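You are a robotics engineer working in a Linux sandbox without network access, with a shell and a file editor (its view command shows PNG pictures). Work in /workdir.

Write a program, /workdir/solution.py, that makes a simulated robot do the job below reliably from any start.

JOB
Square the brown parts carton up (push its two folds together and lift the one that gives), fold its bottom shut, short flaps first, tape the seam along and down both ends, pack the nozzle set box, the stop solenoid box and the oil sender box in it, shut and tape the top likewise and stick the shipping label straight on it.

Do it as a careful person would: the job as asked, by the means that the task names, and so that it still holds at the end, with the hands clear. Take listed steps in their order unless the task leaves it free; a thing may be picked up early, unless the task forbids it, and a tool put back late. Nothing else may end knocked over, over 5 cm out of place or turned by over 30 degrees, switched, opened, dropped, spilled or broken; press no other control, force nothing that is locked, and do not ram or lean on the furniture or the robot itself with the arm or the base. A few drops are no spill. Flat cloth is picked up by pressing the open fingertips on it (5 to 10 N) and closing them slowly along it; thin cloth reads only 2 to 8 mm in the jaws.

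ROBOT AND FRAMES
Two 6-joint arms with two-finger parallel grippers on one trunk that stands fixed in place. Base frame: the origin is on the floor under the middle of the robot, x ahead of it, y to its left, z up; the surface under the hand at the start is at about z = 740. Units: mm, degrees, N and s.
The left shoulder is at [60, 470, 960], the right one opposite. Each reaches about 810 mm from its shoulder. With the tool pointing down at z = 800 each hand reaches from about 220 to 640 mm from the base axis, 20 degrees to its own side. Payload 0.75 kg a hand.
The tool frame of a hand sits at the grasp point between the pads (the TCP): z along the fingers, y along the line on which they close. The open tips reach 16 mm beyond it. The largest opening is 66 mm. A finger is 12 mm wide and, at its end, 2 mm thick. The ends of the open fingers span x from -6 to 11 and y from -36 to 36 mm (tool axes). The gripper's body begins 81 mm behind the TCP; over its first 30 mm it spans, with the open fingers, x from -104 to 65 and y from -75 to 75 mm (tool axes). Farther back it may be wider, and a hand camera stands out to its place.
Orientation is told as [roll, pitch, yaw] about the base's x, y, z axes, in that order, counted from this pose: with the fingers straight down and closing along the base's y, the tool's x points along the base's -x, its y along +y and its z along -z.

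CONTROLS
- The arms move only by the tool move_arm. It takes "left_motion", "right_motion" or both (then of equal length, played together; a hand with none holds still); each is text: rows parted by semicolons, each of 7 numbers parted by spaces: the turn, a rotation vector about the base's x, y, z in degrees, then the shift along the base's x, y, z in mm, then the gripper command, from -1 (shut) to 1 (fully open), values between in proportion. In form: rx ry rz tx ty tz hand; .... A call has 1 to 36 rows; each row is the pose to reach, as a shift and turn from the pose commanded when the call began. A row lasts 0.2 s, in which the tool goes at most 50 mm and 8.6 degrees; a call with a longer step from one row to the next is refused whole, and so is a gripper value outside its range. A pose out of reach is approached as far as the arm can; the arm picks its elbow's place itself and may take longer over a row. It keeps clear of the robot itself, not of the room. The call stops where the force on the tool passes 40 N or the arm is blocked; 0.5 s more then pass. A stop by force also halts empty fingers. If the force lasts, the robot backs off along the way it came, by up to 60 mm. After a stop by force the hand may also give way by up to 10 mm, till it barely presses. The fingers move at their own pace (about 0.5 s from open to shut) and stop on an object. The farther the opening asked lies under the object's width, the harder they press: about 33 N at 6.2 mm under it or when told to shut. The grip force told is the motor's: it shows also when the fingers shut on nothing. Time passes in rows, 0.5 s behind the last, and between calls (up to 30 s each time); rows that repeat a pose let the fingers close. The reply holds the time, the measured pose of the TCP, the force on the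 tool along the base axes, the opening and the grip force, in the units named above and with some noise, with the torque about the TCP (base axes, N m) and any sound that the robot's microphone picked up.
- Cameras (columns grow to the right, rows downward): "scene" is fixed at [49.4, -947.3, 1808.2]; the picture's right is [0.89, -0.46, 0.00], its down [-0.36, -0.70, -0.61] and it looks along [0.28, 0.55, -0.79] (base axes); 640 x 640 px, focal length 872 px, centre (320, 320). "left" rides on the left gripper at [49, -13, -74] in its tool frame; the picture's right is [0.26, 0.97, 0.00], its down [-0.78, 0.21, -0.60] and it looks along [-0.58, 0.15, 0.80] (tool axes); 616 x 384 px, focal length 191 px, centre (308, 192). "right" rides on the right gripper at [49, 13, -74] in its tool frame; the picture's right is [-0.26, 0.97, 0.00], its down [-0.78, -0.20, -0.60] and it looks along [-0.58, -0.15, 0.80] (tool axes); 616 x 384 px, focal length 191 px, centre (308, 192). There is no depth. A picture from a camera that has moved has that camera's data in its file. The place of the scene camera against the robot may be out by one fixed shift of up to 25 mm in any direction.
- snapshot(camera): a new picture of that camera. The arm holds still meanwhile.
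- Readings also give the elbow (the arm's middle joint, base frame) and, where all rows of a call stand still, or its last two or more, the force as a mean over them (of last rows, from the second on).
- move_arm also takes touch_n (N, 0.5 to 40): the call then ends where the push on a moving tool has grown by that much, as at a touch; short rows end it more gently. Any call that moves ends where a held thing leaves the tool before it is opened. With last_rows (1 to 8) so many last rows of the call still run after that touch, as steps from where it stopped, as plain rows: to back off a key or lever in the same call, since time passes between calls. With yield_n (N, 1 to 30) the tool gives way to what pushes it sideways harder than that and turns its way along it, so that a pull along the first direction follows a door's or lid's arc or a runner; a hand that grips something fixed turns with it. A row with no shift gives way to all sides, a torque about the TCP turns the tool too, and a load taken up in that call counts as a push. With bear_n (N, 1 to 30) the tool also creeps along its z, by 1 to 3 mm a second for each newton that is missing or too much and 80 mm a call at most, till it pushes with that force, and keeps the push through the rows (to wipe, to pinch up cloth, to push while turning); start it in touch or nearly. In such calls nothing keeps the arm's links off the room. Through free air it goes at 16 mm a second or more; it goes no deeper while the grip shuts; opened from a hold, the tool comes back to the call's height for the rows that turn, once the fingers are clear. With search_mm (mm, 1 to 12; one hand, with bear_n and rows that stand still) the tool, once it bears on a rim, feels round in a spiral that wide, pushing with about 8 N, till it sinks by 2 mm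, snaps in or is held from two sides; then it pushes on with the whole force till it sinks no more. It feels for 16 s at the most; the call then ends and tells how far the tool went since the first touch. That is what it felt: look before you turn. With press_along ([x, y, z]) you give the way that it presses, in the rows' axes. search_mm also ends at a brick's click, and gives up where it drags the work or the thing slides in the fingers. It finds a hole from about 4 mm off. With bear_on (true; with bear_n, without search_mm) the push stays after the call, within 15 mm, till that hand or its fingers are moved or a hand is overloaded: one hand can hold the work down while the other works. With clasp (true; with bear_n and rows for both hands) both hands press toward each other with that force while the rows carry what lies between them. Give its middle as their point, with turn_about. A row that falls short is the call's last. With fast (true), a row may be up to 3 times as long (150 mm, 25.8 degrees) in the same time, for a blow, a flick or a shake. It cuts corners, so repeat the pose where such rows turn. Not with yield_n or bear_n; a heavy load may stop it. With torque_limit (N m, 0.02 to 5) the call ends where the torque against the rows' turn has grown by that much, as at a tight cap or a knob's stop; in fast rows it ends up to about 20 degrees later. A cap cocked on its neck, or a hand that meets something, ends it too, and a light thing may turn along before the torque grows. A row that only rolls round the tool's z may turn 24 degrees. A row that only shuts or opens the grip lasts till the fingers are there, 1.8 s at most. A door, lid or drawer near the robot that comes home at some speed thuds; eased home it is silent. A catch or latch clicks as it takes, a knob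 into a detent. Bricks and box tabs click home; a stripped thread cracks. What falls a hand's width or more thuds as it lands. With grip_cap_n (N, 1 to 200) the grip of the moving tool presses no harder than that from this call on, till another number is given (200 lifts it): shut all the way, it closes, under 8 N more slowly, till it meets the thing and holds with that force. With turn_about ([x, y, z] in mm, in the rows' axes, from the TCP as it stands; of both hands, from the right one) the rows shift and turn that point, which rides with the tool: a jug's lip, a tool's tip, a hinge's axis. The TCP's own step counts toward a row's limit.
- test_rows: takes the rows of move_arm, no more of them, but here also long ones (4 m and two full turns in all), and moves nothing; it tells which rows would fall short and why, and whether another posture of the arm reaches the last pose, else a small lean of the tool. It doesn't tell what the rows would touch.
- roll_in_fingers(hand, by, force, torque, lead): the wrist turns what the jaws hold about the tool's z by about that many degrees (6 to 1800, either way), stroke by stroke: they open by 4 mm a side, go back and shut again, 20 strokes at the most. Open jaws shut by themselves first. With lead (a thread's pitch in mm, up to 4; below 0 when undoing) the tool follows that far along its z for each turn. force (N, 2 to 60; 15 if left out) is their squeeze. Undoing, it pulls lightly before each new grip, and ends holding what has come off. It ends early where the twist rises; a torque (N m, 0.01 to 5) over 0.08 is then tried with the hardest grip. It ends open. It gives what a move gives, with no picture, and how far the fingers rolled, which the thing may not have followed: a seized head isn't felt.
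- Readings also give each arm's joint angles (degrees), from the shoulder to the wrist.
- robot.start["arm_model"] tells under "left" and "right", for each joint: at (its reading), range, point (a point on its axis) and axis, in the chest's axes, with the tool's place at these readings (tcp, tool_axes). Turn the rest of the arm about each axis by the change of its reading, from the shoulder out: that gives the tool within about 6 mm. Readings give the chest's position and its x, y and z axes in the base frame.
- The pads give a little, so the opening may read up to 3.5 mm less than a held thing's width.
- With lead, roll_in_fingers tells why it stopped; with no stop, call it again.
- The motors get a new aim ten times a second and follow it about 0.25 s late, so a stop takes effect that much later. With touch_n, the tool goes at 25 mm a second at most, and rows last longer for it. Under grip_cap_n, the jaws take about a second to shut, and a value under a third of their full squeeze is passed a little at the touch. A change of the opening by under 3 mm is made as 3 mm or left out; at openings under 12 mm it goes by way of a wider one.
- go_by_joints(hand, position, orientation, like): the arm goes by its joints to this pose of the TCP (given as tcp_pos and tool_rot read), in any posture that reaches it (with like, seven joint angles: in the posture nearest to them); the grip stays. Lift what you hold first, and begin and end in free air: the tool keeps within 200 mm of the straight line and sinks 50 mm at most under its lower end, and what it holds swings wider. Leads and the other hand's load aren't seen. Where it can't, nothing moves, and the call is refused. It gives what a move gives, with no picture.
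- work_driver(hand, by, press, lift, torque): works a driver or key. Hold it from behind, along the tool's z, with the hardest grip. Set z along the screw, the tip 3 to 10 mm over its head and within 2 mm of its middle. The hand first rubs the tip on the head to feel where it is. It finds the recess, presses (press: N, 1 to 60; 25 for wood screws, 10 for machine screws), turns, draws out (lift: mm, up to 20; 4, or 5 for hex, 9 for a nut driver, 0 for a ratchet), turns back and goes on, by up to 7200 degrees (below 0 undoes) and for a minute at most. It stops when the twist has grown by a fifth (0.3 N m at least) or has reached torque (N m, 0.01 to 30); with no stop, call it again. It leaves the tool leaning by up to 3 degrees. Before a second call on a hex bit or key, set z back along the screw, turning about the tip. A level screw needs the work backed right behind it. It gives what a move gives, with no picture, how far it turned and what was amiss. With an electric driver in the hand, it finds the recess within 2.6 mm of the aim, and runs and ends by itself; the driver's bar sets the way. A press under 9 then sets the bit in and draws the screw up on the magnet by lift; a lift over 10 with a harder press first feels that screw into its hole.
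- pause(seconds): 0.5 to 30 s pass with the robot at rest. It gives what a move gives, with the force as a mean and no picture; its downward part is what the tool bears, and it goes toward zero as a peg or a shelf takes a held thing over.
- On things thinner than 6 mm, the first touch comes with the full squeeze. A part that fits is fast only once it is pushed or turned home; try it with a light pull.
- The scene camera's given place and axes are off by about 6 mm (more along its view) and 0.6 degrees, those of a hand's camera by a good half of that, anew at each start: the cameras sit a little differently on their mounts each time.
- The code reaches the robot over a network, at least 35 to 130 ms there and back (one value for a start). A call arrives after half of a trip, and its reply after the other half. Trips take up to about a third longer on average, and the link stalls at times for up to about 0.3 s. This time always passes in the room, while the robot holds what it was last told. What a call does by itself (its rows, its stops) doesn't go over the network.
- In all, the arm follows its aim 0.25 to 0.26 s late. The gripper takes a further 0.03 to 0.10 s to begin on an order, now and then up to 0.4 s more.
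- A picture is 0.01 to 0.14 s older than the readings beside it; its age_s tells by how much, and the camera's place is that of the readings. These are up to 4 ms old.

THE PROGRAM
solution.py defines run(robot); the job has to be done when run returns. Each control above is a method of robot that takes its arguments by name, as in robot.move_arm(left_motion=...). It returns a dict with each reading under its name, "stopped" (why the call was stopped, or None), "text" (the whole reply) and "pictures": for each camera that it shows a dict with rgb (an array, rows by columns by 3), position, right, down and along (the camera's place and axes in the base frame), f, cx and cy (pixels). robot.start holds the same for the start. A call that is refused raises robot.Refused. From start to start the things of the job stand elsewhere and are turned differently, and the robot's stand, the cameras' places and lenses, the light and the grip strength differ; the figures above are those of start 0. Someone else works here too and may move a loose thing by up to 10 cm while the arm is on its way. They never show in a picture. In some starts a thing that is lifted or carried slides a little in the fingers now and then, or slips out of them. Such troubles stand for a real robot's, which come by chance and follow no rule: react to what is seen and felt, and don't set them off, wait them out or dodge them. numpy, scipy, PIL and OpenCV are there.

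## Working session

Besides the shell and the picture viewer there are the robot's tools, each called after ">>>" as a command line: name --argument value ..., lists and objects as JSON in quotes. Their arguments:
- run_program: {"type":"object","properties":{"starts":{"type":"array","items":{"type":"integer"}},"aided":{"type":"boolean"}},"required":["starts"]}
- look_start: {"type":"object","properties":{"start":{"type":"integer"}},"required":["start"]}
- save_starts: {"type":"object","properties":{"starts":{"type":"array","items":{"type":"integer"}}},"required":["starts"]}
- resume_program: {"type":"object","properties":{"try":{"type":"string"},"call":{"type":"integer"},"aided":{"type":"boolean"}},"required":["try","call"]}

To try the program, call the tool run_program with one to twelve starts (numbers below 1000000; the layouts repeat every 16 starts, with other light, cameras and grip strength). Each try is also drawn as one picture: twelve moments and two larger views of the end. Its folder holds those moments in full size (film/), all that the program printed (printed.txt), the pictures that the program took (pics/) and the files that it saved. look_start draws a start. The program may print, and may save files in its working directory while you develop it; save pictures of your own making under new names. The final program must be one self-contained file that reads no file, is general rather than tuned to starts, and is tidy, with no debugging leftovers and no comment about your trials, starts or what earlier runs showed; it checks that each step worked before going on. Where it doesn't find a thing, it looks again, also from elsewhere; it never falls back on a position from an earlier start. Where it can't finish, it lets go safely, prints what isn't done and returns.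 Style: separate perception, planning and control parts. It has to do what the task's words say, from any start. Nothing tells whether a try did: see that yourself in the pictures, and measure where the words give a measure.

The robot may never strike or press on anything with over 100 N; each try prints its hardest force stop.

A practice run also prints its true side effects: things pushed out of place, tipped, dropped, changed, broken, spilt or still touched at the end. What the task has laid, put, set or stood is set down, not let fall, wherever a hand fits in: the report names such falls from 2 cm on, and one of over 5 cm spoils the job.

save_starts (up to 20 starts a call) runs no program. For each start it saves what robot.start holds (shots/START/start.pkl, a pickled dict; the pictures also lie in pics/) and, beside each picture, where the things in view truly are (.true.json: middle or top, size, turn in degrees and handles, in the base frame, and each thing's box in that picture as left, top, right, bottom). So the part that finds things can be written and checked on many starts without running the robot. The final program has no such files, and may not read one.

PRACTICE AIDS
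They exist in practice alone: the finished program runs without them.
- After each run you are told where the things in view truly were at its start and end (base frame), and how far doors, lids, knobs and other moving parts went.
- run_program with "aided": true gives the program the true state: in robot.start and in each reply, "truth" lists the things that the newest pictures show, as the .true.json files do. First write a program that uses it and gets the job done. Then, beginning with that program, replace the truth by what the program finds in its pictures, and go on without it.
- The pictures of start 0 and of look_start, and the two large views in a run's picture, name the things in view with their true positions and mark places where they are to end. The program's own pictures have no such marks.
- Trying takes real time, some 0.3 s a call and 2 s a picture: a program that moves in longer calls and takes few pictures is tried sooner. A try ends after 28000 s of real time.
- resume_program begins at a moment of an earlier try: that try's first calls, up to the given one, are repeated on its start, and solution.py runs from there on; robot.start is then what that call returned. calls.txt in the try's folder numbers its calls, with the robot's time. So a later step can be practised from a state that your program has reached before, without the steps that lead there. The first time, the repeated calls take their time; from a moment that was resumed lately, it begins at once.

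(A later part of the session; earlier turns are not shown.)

View /tmp/m.png

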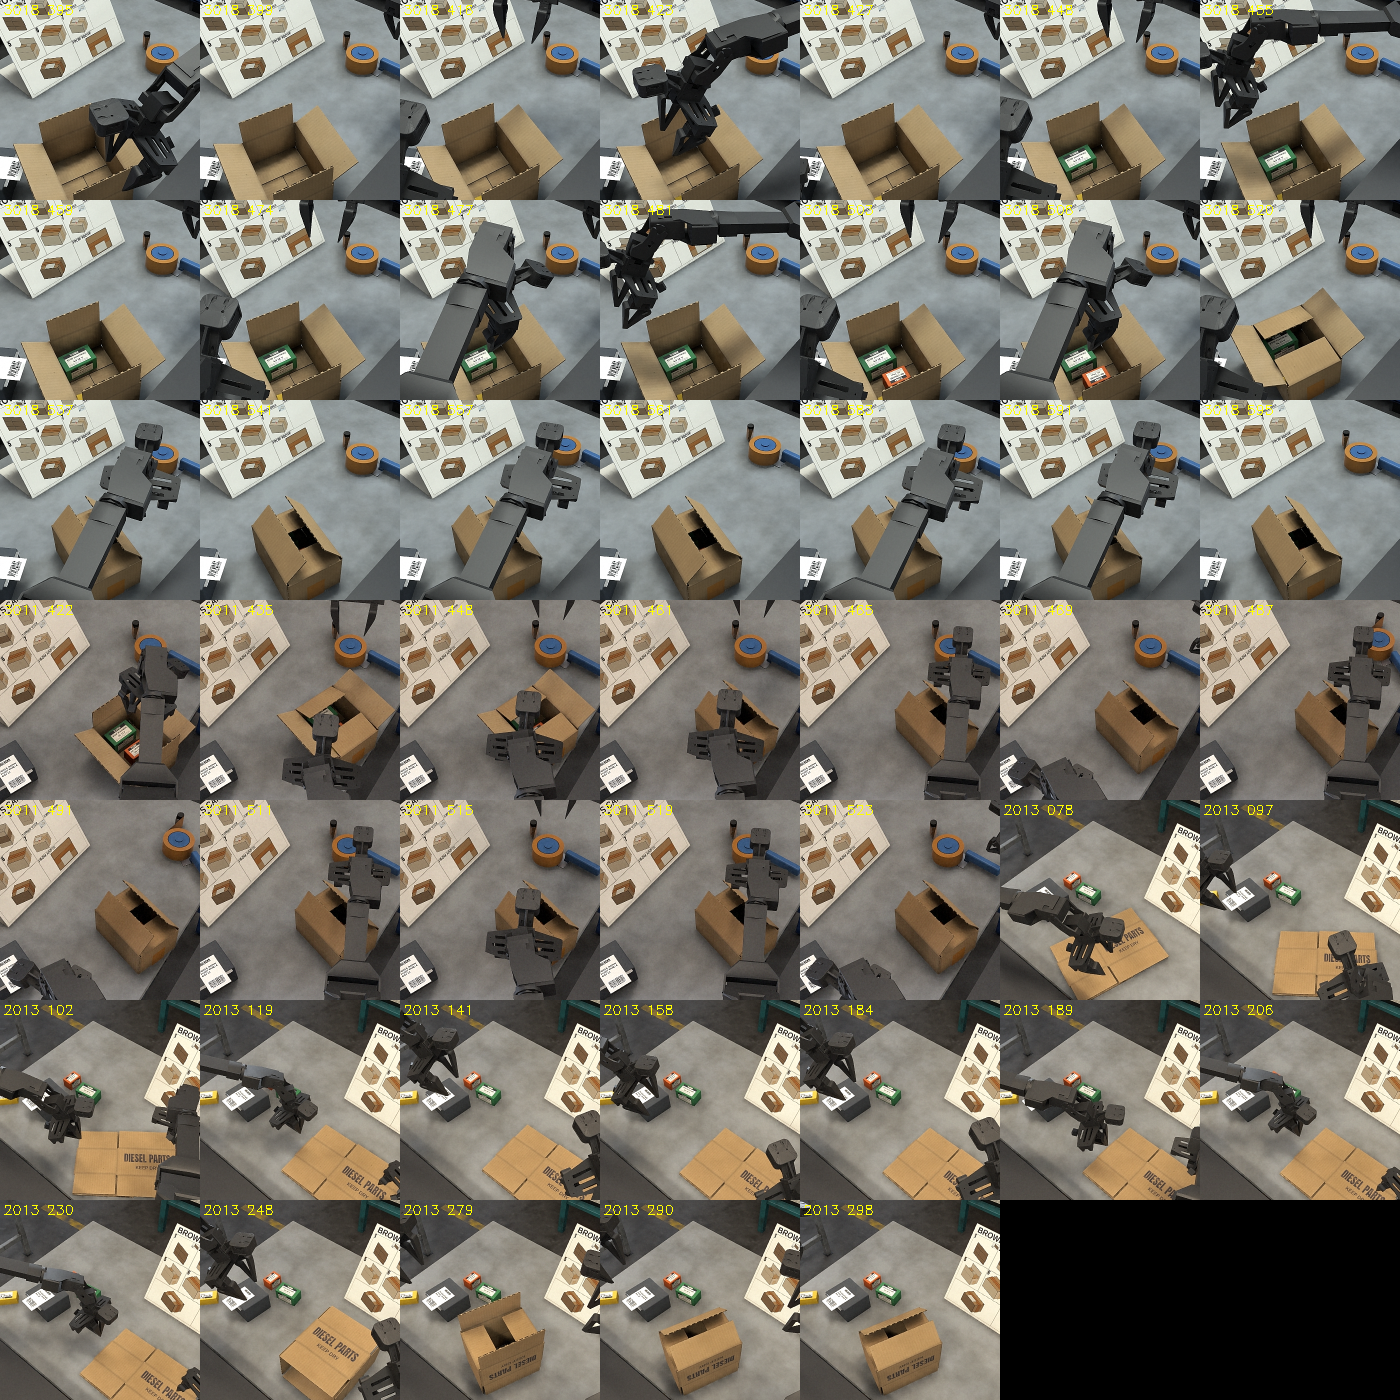

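>>> run_program --starts '[3012,3014,3015,3016,3017]'

```text
start 3012: the program ran to its end; ended at 848 s after 502 calls; force stops 0; side effects: none; picture: runs/192_start3012/film.png
truly, at the start (base frame, mm): brown parts carton middle [409.0, -169.0, 742.0], turned 12.0 degrees; nozzle set box middle [404.0, 92.0, 756.0], turned 170.0 degrees; brown parts carton inside top [418.0, -213.0, 813.0], turned 12.0 degrees; stop solenoid box middle [458.0, 175.0, 762.0], turned 10.0 degrees; oil sender box middle [361.0, 333.0, 760.0], turned -40.0 degrees; shipping label middle [583.0, 225.0, 815.0], turned -80.0 degrees; brown parts carton left wall middle [380.0, -175.0, 748.0], turned to 2.0 degrees (shut 90.0, open 0.0); brown parts carton left bottom flap middle [397.0, -256.0, 748.0], turned to 0.0 degrees (shut 90.0, open 0.0); brown parts carton front bottom flap middle [427.0, -253.0, 742.0], turned to 0.0 degrees (shut 90.0, open 0.0); brown parts carton left top flap middle [363.0, -94.0, 748.0], turned to 0.0 degrees (shut 90.0, open 0.0); brown parts carton front top flap middle [392.0, -84.0, 742.0], turned to 0.0 degrees (shut 90.0, open 0.0); brown parts carton back wall middle [546.0, -140.0, 751.0], turned to 178.0 degrees (shut 90.0, open 0.0); brown parts carton back bottom flap middle [564.0, -225.0, 751.0], turned to 0.0 degrees (shut 90.0, open 0.0); brown parts carton back top flap middle [528.0, -56.0, 751.0], turned to 0.0 degrees (shut 90.0, open 0.0); blue tape gun middle [498.0, -456.0, 769.0], turned -12.0 degrees; leaflet middle [837.0, -181.0, 873.0], turned -92.0 degrees
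truly, at the end (base frame, mm): brown parts carton middle [389.0, -1.0, 792.0], turned -18.0 degrees; shipping label middle [383.0, -36.0, 845.0], turned -106.0 degrees; brown parts carton back top flap middle [362.0, -106.0, 843.0], turned to 89.9 degrees (shut 90.0, open 0.0); blue tape gun middle [512.0, -458.0, 769.0], turned -13.0 degrees; brown parts carton back wall middle [351.0, -140.0, 792.0], turned to 92.3 degrees (shut 90.0, open 0.0); brown parts carton right top flap middle [433.0, -91.0, 839.0], turned to 90.0 degrees (shut 90.0, open 0.0); brown parts carton left top flap middle [308.0, -49.0, 839.0], turned to 90.0 degrees (shut 90.0, open 0.0); label feeder middle [615.0, 231.0, 777.0], turned -80.0 degrees; brown parts carton right wall middle [468.0, -101.0, 792.0], turned to 87.7 degrees (shut 90.0, open 0.0); brown parts carton front top flap middle [379.0, -35.0, 843.0], turned to 90.3 degrees (shut 90.0, open 0.0); brown parts carton left wall middle [273.0, -40.0, 792.0], turned to 87.7 degrees (shut 90.0, open 0.0)
truly, parts that move: brown parts carton left wall turns from 90 (shut) to 0 (open) degrees: 2 at the start, 2 to 135 on the way, 87.7 at the end; brown parts carton left bottom flap turns from 90 (shut) to 0 (open) degrees: 0 at the start, 0 to 172 on the way, 89.7 at the end; brown parts carton front bottom flap turns from 90 (shut) to 0 (open) degrees: 0 at the start, -1.4 to 90.5 on the way, 90.1 at the end; brown parts carton left top flap turns from 90 (shut) to 0 (open) degrees: 0 at the start, 0 to 131.8 on the way, 90 at the end; brown parts carton front top flap turns from 90 (shut) to 0 (open) degrees: 0 at the start, -118.3 to 90.7 on the way, 90.3 at the end; brown parts carton back wall turns from 90 (shut) to 0 (open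) degrees: 178 at the start, 45 to 178 on the way, 92.3 at the end; brown parts carton back bottom flap turns from 90 (shut) to 0 (open) degrees: 0 at the start, -1.5 to 90.5 on the way, 90 at the end; brown parts carton back top flap turns from 90 (shut) to 0 (open) degrees: 0 at the start, -116.4 to 90.3 on the way, 89.9 at the end
The carton is packed, taped and labelled.

start 3014: the program ran to its end; ended at 930 s after 546 calls; force stops 0; side effects: none; picture: runs/192_start3014/film.png
truly, at the start (base frame, mm): brown parts carton middle [398.0, -123.0, 742.0], turned -105.0 degrees; nozzle set box middle [276.0, 141.0, 756.0], turned 88.0 degrees; brown parts carton inside top [355.0, -111.0, 813.0], turned -105.0 degrees; stop solenoid box middle [433.0, 67.0, 762.0], turned 175.0 degrees; oil sender box middle [362.0, 153.0, 760.0], turned -84.0 degrees; shipping label middle [473.0, 214.0, 815.0], turned -125.0 degrees; label feeder middle [500.0, 195.0, 777.0], turned -125.0 degrees; brown parts carton left bottom flap middle [326.0, -73.0, 748.0], turned to 0.0 degrees (shut 90.0, open 0.0); brown parts carton front bottom flap middle [314.0, -101.0, 742.0], turned to 0.0 degrees (shut 90.0, open 0.0); brown parts carton left wall middle [405.0, -94.0, 748.0], turned to 2.0 degrees (shut 90.0, open 0.0); brown parts carton back bottom flap middle [278.0, -236.0, 751.0], turned to 0.0 degrees (shut 90.0, open 0.0); brown parts carton back wall middle [361.0, -258.0, 751.0], turned to 178.0 degrees (shut 90.0, open 0.0); brown parts carton left top flap middle [485.0, -115.0, 748.0], turned to 0.0 degrees (shut 90.0, open 0.0); brown parts carton front top flap middle [481.0, -145.0, 742.0], turned to 0.0 degrees (shut 90.0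, open 0.0); brown parts carton back top flap middle [445.0, -281.0, 751.0], turned to 0.0 degrees (shut 90.0, open 0.0)
truly, at the end (base frame, mm): brown parts carton middle [377.0, 1.0, 792.0], turned -19.0 degrees; shipping label middle [366.0, -33.0, 845.0], turned -108.0 degrees; blue tape gun middle [473.0, -504.0, 769.0], turned -19.0 degrees; brown parts carton back top flap middle [346.0, -103.0, 843.0], turned to 89.9 degrees (shut 90.0, open 0.0); label feeder middle [500.0, 195.0, 777.0], turned -125.0 degrees; brown parts carton back wall middle [335.0, -136.0, 792.0], turned to 91.9 degrees (shut 90.0, open 0.0); brown parts carton right top flap middle [418.0, -90.0, 839.0], turned to 90.0 degrees (shut 90.0, open 0.0); brown parts carton left top flap middle [293.0, -46.0, 839.0], turned to 90.0 degrees (shut 90.0, open 0.0); brown parts carton front top flap middle [365.0, -33.0, 843.0], turned to 90.3 degrees (shut 90.0, open 0.0); brown parts carton right wall middle [452.0, -100.0, 792.0], turned to 88.1 degrees (shut 90.0, open 0.0); brown parts carton left wall middle [259.0, -35.0, 792.0], turned to 88.1 degrees (shut 90.0, open 0.0)
truly, parts that move: brown parts carton left bottom flap turns from 90 (shut) to 0 (open) degrees: 0 at the start, 0 to 172 on the way, 89.7 at the end; brown parts carton front bottom flap turns from 90 (shut) to 0 (open) degrees: 0 at the start, -0.8 to 90.7 on the way, 90.1 at the end; brown parts carton left wall turns from 90 (shut) to 0 (open) degrees: 2 at the start, 2 to 135 on the way, 88.1 at the end; brown parts carton back bottom flap turns from 90 (shut) to 0 (open) degrees: 0 at the start, -1.5 to 90.7 on the way, 90 at the end; brown parts carton back wall turns from 90 (shut) to 0 (open) degrees: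 178 at the start, 45 to 178 on the way, 91.9 at the end; brown parts carton left top flap turns from 90 (shut) to 0 (open) degrees: 0 at the start, 0 to 135.8 on the way, 90 at the end; brown parts carton front top flap turns from 90 (shut) to 0 (open) degrees: 0 at the start, -116.1 to 90.4 on the way, 90.3 at the end; brown parts carton back top flap turns from 90 (shut) to 0 (open) degrees: 0 at the start, -114.7 to 90.3 on the way, 89.9 at the end
The carton is packed, taped and labelled.

start 3015: the program ran to its end; ended at 964 s after 573 calls; force stops 0; side effects: none; picture: runs/192_start3015/film.png
truly, at the start (base frame, mm): brown parts carton middle [354.0, -90.0, 742.0], turned -110.0 degrees; nozzle set box middle [349.0, 327.0, 756.0], turned -24.0 degrees; brown parts carton inside top [312.0, -75.0, 813.0], turned -110.0 degrees; stop solenoid box middle [309.0, 153.0, 762.0], turned -165.0 degrees; oil sender box middle [450.0, 103.0, 760.0], turned -131.0 degrees; shipping label middle [478.0, 259.0, 815.0], turned -107.0 degrees; brown parts carton left wall middle [365.0, -62.0, 748.0], turned to 2.0 degrees (shut 90.0, open 0.0); brown parts carton left bottom flap middle [287.0, -34.0, 748.0], turned to 0.0 degrees (shut 90.0, open 0.0); brown parts carton front bottom flap middle [273.0, -61.0, 742.0], turned to 0.0 degrees (shut 90.0, open 0.0); brown parts carton left top flap middle [442.0, -89.0, 748.0], turned to 0.0 degrees (shut 90.0, open 0.0); brown parts carton front top flap middle [436.0, -119.0, 742.0], turned to 0.0 degrees (shut 90.0, open 0.0); brown parts carton back wall middle [307.0, -222.0, 751.0], turned to 178.0 degrees (shut 90.0, open 0.0); brown parts carton back bottom flap middle [226.0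, -193.0, 751.0], turned to 0.0 degrees (shut 90.0, open 0.0); brown parts carton back top flap middle [389.0, -251.0, 751.0], turned to 0.0 degrees (shut 90.0, open 0.0); label feeder middle [510.0, 249.0, 777.0], turned -107.0 degrees; leaflet middle [725.0, -14.0, 873.0], turned -87.0 degrees
truly, at the end (base frame, mm): brown parts carton middle [380.0, -1.0, 792.0], turned -19.0 degrees; shipping label middle [366.0, -35.0, 845.0], turned -109.0 degrees; blue tape gun middle [454.0, -388.0, 769.0], turned 19.0 degrees; label feeder middle [510.0, 249.0, 777.0], turned -107.0 degrees; brown parts carton back top flap middle [341.0, -102.0, 843.0], turned to 89.9 degrees (shut 90.0, open 0.0); brown parts carton back wall middle [330.0, -136.0, 792.0], turned to 88.3 degrees (shut 90.0, open 0.0); brown parts carton right top flap middle [418.0, -89.0, 839.0], turned to 90.0 degrees (shut 90.0, open 0.0); brown parts carton left top flap middle [292.0, -48.0, 839.0], turned to 90.0 degrees (shut 90.0, open 0.0); brown parts carton right wall middle [451.0, -102.0, 792.0], turned to 91.7 degrees (shut 90.0, open 0.0); brown parts carton front top flap middle [369.0, -35.0, 843.0], turned to 90.3 degrees (shut 90.0, open 0.0); brown parts carton left wall middle [259.0, -36.0, 792.0], turned to 91.7 degrees (shut 90.0, open 0.0)
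truly, parts that move: brown parts carton left wall turns from 90 (shut) to 0 (open) degrees: 2 at the start, 2 to 135 on the way, 91.7 at the end; brown parts carton left bottom flap turns from 90 (shut) to 0 (open) degrees: 0 at the start, 0 to 172 on the way, 89.9 at the end; brown parts carton front bottom flap turns from 90 (shut) to 0 (open) degrees: 0 at the start, 0 to 90.5 on the way, 90.2 at the end; brown parts carton left top flap turns from 90 (shut) to 0 (open) degrees: 0 at the start, 0 to 135 on the way, 90 at the end; brown parts carton front top flap turns from 90 (shut) to 0 (open) degrees: 0 at the start, -114.5 to 90.8 on the way, 90.3 at the end; brown parts carton back wall turns from 90 (shut) to 0 (open) degrees: 178 at the start, 45 to 178 on the way, 88.3 at the end; brown parts carton back bottom flap turns from 90 (shut) to 0 (open) degrees: 0 at the start, 0 to 90.5 on the way, 90.1 at the end; brown parts carton back top flap turns from 90 (shut) to 0 (open) degrees: 0 at the start, -114.7 to 90.3 on the way, 89.9 at the end
The carton is packed, taped and labelled.

start 3016: the program ran to its end; ended at 1005 s after 591 calls; force stops 0; side effects: none; picture: runs/192_start3016/film.png
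truly, at the start (base frame, mm): brown parts carton middle [405.0, -137.0, 742.0], turned -68.0 degrees; nozzle set box middle [410.0, 57.0, 756.0], turned 6.0 degrees; brown parts carton inside top [363.0, -153.0, 813.0], turned -68.0 degrees; stop solenoid box middle [544.0, 20.0, 762.0], turned -85.0 degrees; oil sender box middle [438.0, 201.0, 760.0], turned -141.0 degrees; shipping label middle [554.0, 155.0, 815.0], turned -80.0 degrees; brown parts carton back wall middle [457.0, -266.0, 751.0], turned to 178.0 degrees (shut 90.0, open 0.0); brown parts carton back bottom flap middle [377.0, -299.0, 751.0], turned to 0.0 degrees (shut 90.0, open 0.0); brown parts carton right wall middle [468.0, -294.0, 744.0], turned to 2.0 degrees (shut 90.0, open 0.0); brown parts carton right bottom flap middle [392.0, -325.0, 744.0], turned to -0.0 degrees (shut 90.0, open 0.0); brown parts carton back top flap middle [537.0, -234.0, 751.0], turned to 0.0 degrees (shut 90.0, open 0.0); label feeder middle [586.0, 161.0, 777.0], turned -80.0 degrees; brown parts carton front bottom flap middle [324.0, -169.0, 742.0], turned to 0.0 degrees (shut 90.0, open 0.0); brown parts carton left wall middle [393.0, -109.0, 748.0], turned to 2.0 degrees (shut 90.0, open 0.0); brown parts carton left bottom flap middle [317.0, -140.0, 748.0], turned to 0.0 degrees (shut 90.0, open 0.0); brown parts carton front top flap middle [485.0, -104.0, 742.0], turned to 0.0 degrees (shut 90.0, open 0.0)
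truly, at the end (base frame, mm): brown parts carton middle [380.0, 3.0, 792.0], turned -18.0 degrees; shipping label middle [368.0, -35.0, 845.0], turned -106.0 degrees; blue tape gun middle [469.0, -513.0, 769.0], turned 8.0 degrees; brown parts carton back top flap middle [351.0, -101.0, 843.0], turned to 90.0 degrees (shut 90.0, open 0.0); brown parts carton back wall middle [340.0, -135.0, 792.0], turned to 91.9 degrees (shut 90.0, open 0.0); brown parts carton right top flap middle [422.0, -88.0, 839.0], turned to 90.0 degrees (shut 90.0, open 0.0); brown parts carton left top flap middle [297.0, -45.0, 839.0], turned to 90.0 degrees (shut 90.0, open 0.0); label feeder middle [578.0, 170.0, 777.0], turned -88.0 degrees; brown parts carton front top flap middle [369.0, -31.0, 843.0], turned to 90.3 degrees (shut 90.0, open 0.0); brown parts carton right wall middle [457.0, -98.0, 792.0], turned to 88.1 degrees (shut 90.0, open 0.0); brown parts carton back bottom flap middle [351.0, -101.0, 742.0], turned to 90.0 degrees (shut 90.0, open 0.0); brown parts carton left wall middle [263.0, -35.0, 792.0], turned to 88.1 degrees (shut 90.0, open 0.0)
truly, parts that move: brown parts carton back wall turns from 90 (shut) to 0 (open) degrees: 178 at the start, 45 to 178 on the way, 91.9 at the end; brown parts carton back bottom flap turns from 90 (shut) to 0 (open) degrees: 0 at the start, -0.8 to 90.5 on the way, 90 at the end; brown parts carton right wall turns from 90 (shut) to 0 (open) degrees: 2 at the start, 2 to 135 on the way, 88.1 at the end; brown parts carton right bottom flap turns from 90 (shut) to 0 (open) degrees: -0 at the start, -0 to 172 on the way, 89.7 at the end; brown parts carton back top flap turns from 90 (shut) to 0 (open) degrees: 0 at the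 start, -113.5 to 90.3 on the way, 90 at the end; brown parts carton front bottom flap turns from 90 (shut) to 0 (open) degrees: 0 at the start, -0.6 to 90.5 on the way, 90.1 at the end; brown parts carton left wall turns from 90 (shut) to 0 (open) degrees: 2 at the start, 2 to 135 on the way, 88.1 at the end; brown parts carton left bottom flap turns from 90 (shut) to 0 (open) degrees: 0 at the start, 0 to 172 on the way, 89.7 at the end
The carton is packed, taped and labelled.

start 3017: the program ran to its end; ended at 867 s after 518 calls; force stops 0; side effects: none; picture: runs/192_start3017/film.png
truly, at the start (base frame, mm): brown parts carton middle [313.0, -139.0, 742.0], turned -71.0 degrees; nozzle set box middle [322.0, 168.0, 756.0], turned -15.0 degrees; brown parts carton inside top [271.0, -153.0, 813.0], turned -71.0 degrees; stop solenoid box middle [381.0, 261.0, 762.0], turned -81.0 degrees; oil sender box middle [416.0, 75.0, 760.0], turned -97.0 degrees; shipping label middle [530.0, 179.0, 815.0], turned -70.0 degrees; brown parts carton front top flap middle [395.0, -111.0, 742.0], turned to 0.0 degrees (shut 90.0, open 0.0); brown parts carton left top flap middle [381.0, -84.0, 748.0], turned to 0.0 degrees (shut 90.0, open 0.0); brown parts carton back top flap middle [440.0, -243.0, 751.0], turned to 0.0 degrees (shut 90.0, open 0.0); brown parts carton back wall middle [359.0, -271.0, 751.0], turned to 178.0 degrees (shut 90.0, open 0.0); brown parts carton left wall middle [303.0, -111.0, 748.0], turned to 2.0 degrees (shut 90.0, open 0.0); brown parts carton front bottom flap middle [232.0, -167.0, 742.0], turned to 0.0 degrees (shut 90.0, open 0.0); brown parts carton left bottom flap middle [225.0, -137.0, 748.0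], turned to 0.0 degrees (shut 90.0, open 0.0); brown parts carton back bottom flap middle [277.0, -299.0, 751.0], turned to 0.0 degrees (shut 90.0, open 0.0); blue tape gun middle [473.0, -486.0, 769.0], turned -13.0 degrees; leaflet middle [774.0, -114.0, 873.0], turned -89.0 degrees
truly, at the end (base frame, mm): brown parts carton middle [382.0, 0.0, 792.0], turned -19.0 degrees; shipping label middle [373.0, -33.0, 845.0], turned -108.0 degrees; blue tape gun middle [492.0, -484.0, 769.0], turned -16.0 degrees; brown parts carton back top flap middle [352.0, -104.0, 843.0], turned to 90.0 degrees (shut 90.0, open 0.0); brown parts carton back wall middle [340.0, -138.0, 792.0], turned to 92.3 degrees (shut 90.0, open 0.0); brown parts carton right top flap middle [423.0, -92.0, 839.0], turned to 90.0 degrees (shut 90.0, open 0.0); label feeder middle [561.0, 190.0, 777.0], turned -70.0 degrees; brown parts carton left top flap middle [299.0, -46.0, 839.0], turned to 90.0 degrees (shut 90.0, open 0.0); brown parts carton right wall middle [457.0, -103.0, 792.0], turned to 87.7 degrees (shut 90.0, open 0.0); brown parts carton front top flap middle [371.0, -34.0, 843.0], turned to 90.3 degrees (shut 90.0, open 0.0); brown parts carton left wall middle [265.0, -35.0, 792.0], turned to 87.7 degrees (shut 90.0, open 0.0)
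truly, parts that move: brown parts carton front top flap turns from 90 (shut) to 0 (open) degrees: 0 at the start, -114.3 to 90.7 on the way, 90.3 at the end; brown parts carton left top flap turns from 90 (shut) to 0 (open) degrees: 0 at the start, 0 to 131.2 on the way, 90 at the end; brown parts carton back top flap turns from 90 (shut) to 0 (open) degrees: 0 at the start, -115.5 to 90.4 on the way, 90 at the end; brown parts carton back wall turns from 90 (shut) to 0 (open) degrees: 178 at the start, 45 to 178 on the way, 92.3 at the end; brown parts carton left wall turns from 90 (shut) to 0 (open) degrees: 2 at the start, 2 to 135 on the way, 87.7 at the end; brown parts carton front bottom flap turns from 90 (shut) to 0 (open) degrees: 0 at the start, 0 to 90.5 on the way, 90.1 at the end; brown parts carton left bottom flap turns from 90 (shut) to 0 (open) degrees: 0 at the start, 0 to 172 on the way, 89.7 at the end; brown parts carton back bottom flap turns from 90 (shut) to 0 (open) degrees: 0 at the start, 0 to 90.5 on the way, 90 at the end
The carton is packed, taped and labelled.
```

```bash
cd /workdir; rm -f /tmp/m.png; python dev/sheet.py runs/192_start{3012,3014,3015,3016,3017}; python - <<'E'
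import cv2,glob,numpy as np
out=[]
for d in sorted(glob.glob('/workdir/runs/190_start*')+glob.glob('/workdir/runs/191_start*')+glob.glob('/workdir/runs/192_start*')):
    im=cv2.imread(d+'/film.png')[600:1000,120:520]; im=cv2.resize(im,(240,240),interpolation=cv2.INTER_AREA)
    cv2.putText(im,d.split('start')[1],(3,16),0,0.55,(255,255,255),2); out.append(im)
while len(out)%6: out.append(np.zeros((240,240,3),np.uint8))
cv2.imwrite('/tmp/e.png',np.vstack([np.hstack(out[i:i+6]) for i in range(0,len(out),6)]))
E
cmp solution.py dev/final_190.py && cmp solution.py runs/192_start3017/solution.py && echo same
```

```text
runs/192_start3012 tapings 2 ['169_left.png', '421_left.png']
runs/192_start3014 tapings 2 ['199_left.png', '456_left.png']
runs/192_start3015 tapings 2 ['209_left.png', '467_left.png']
runs/192_start3016 tapings 2 ['250_left.png', '500_left.png']
runs/192_start3017 tapings 2 ['178_left.png', '430_left.png']
same
```

View /tmp/m.png

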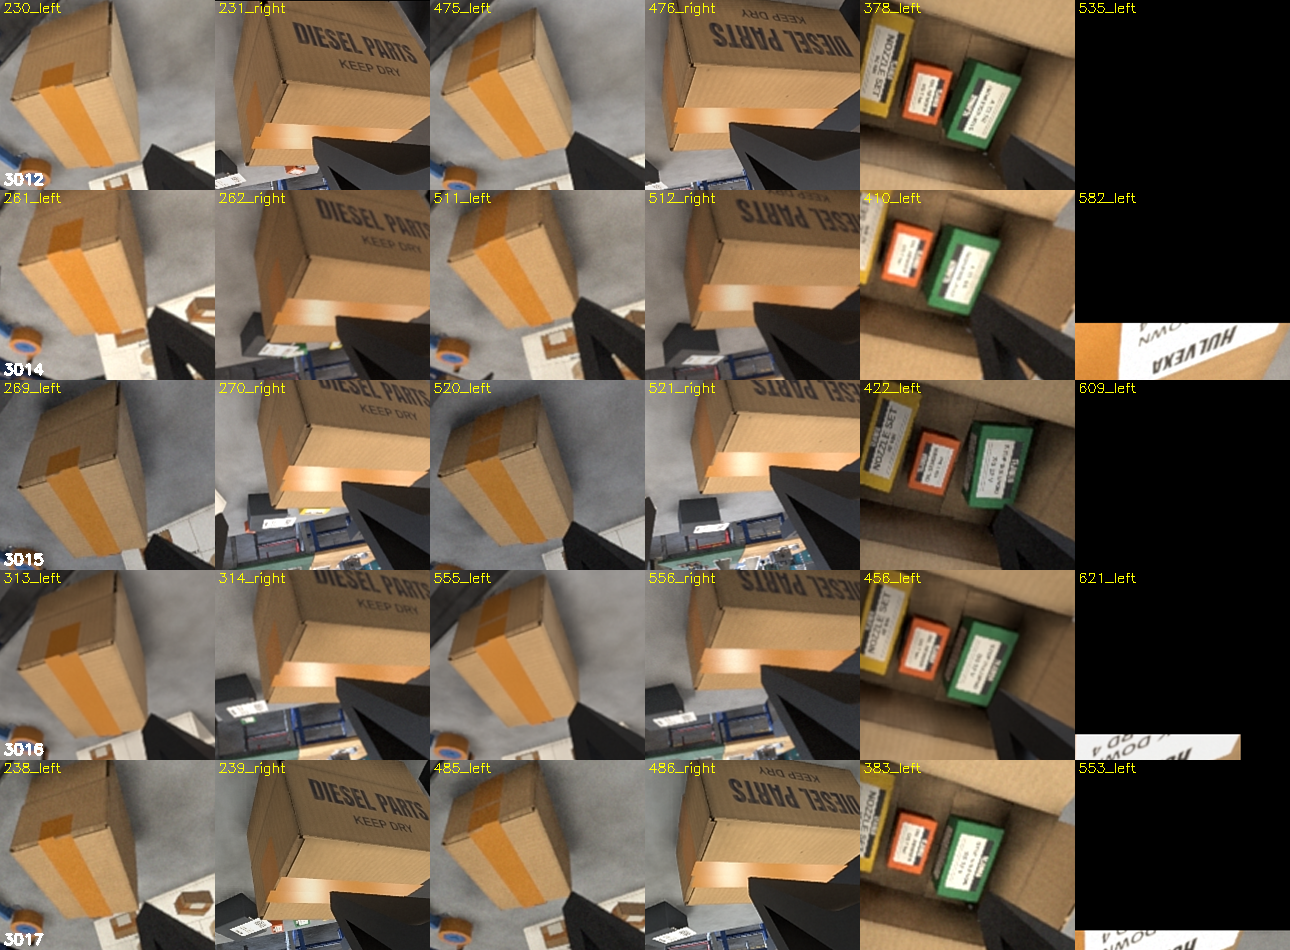

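View /tmp/e.png

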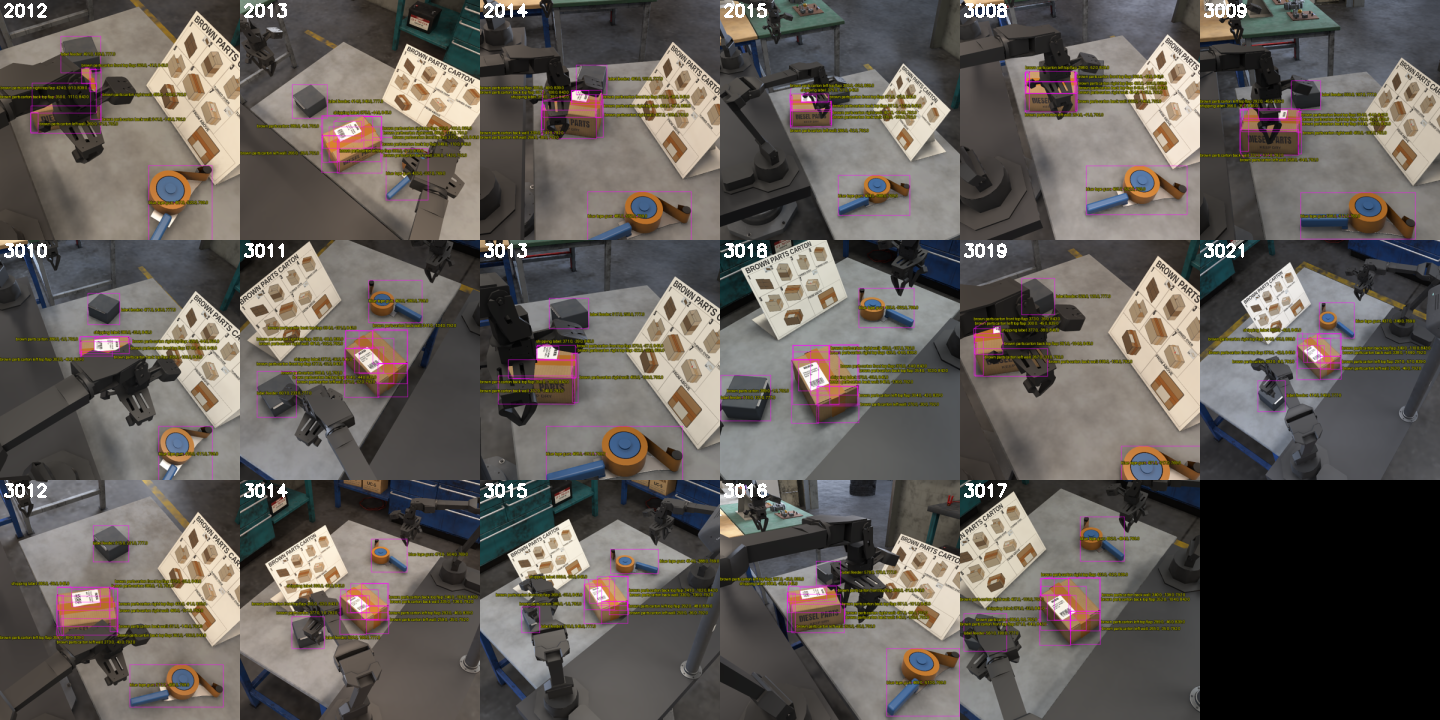

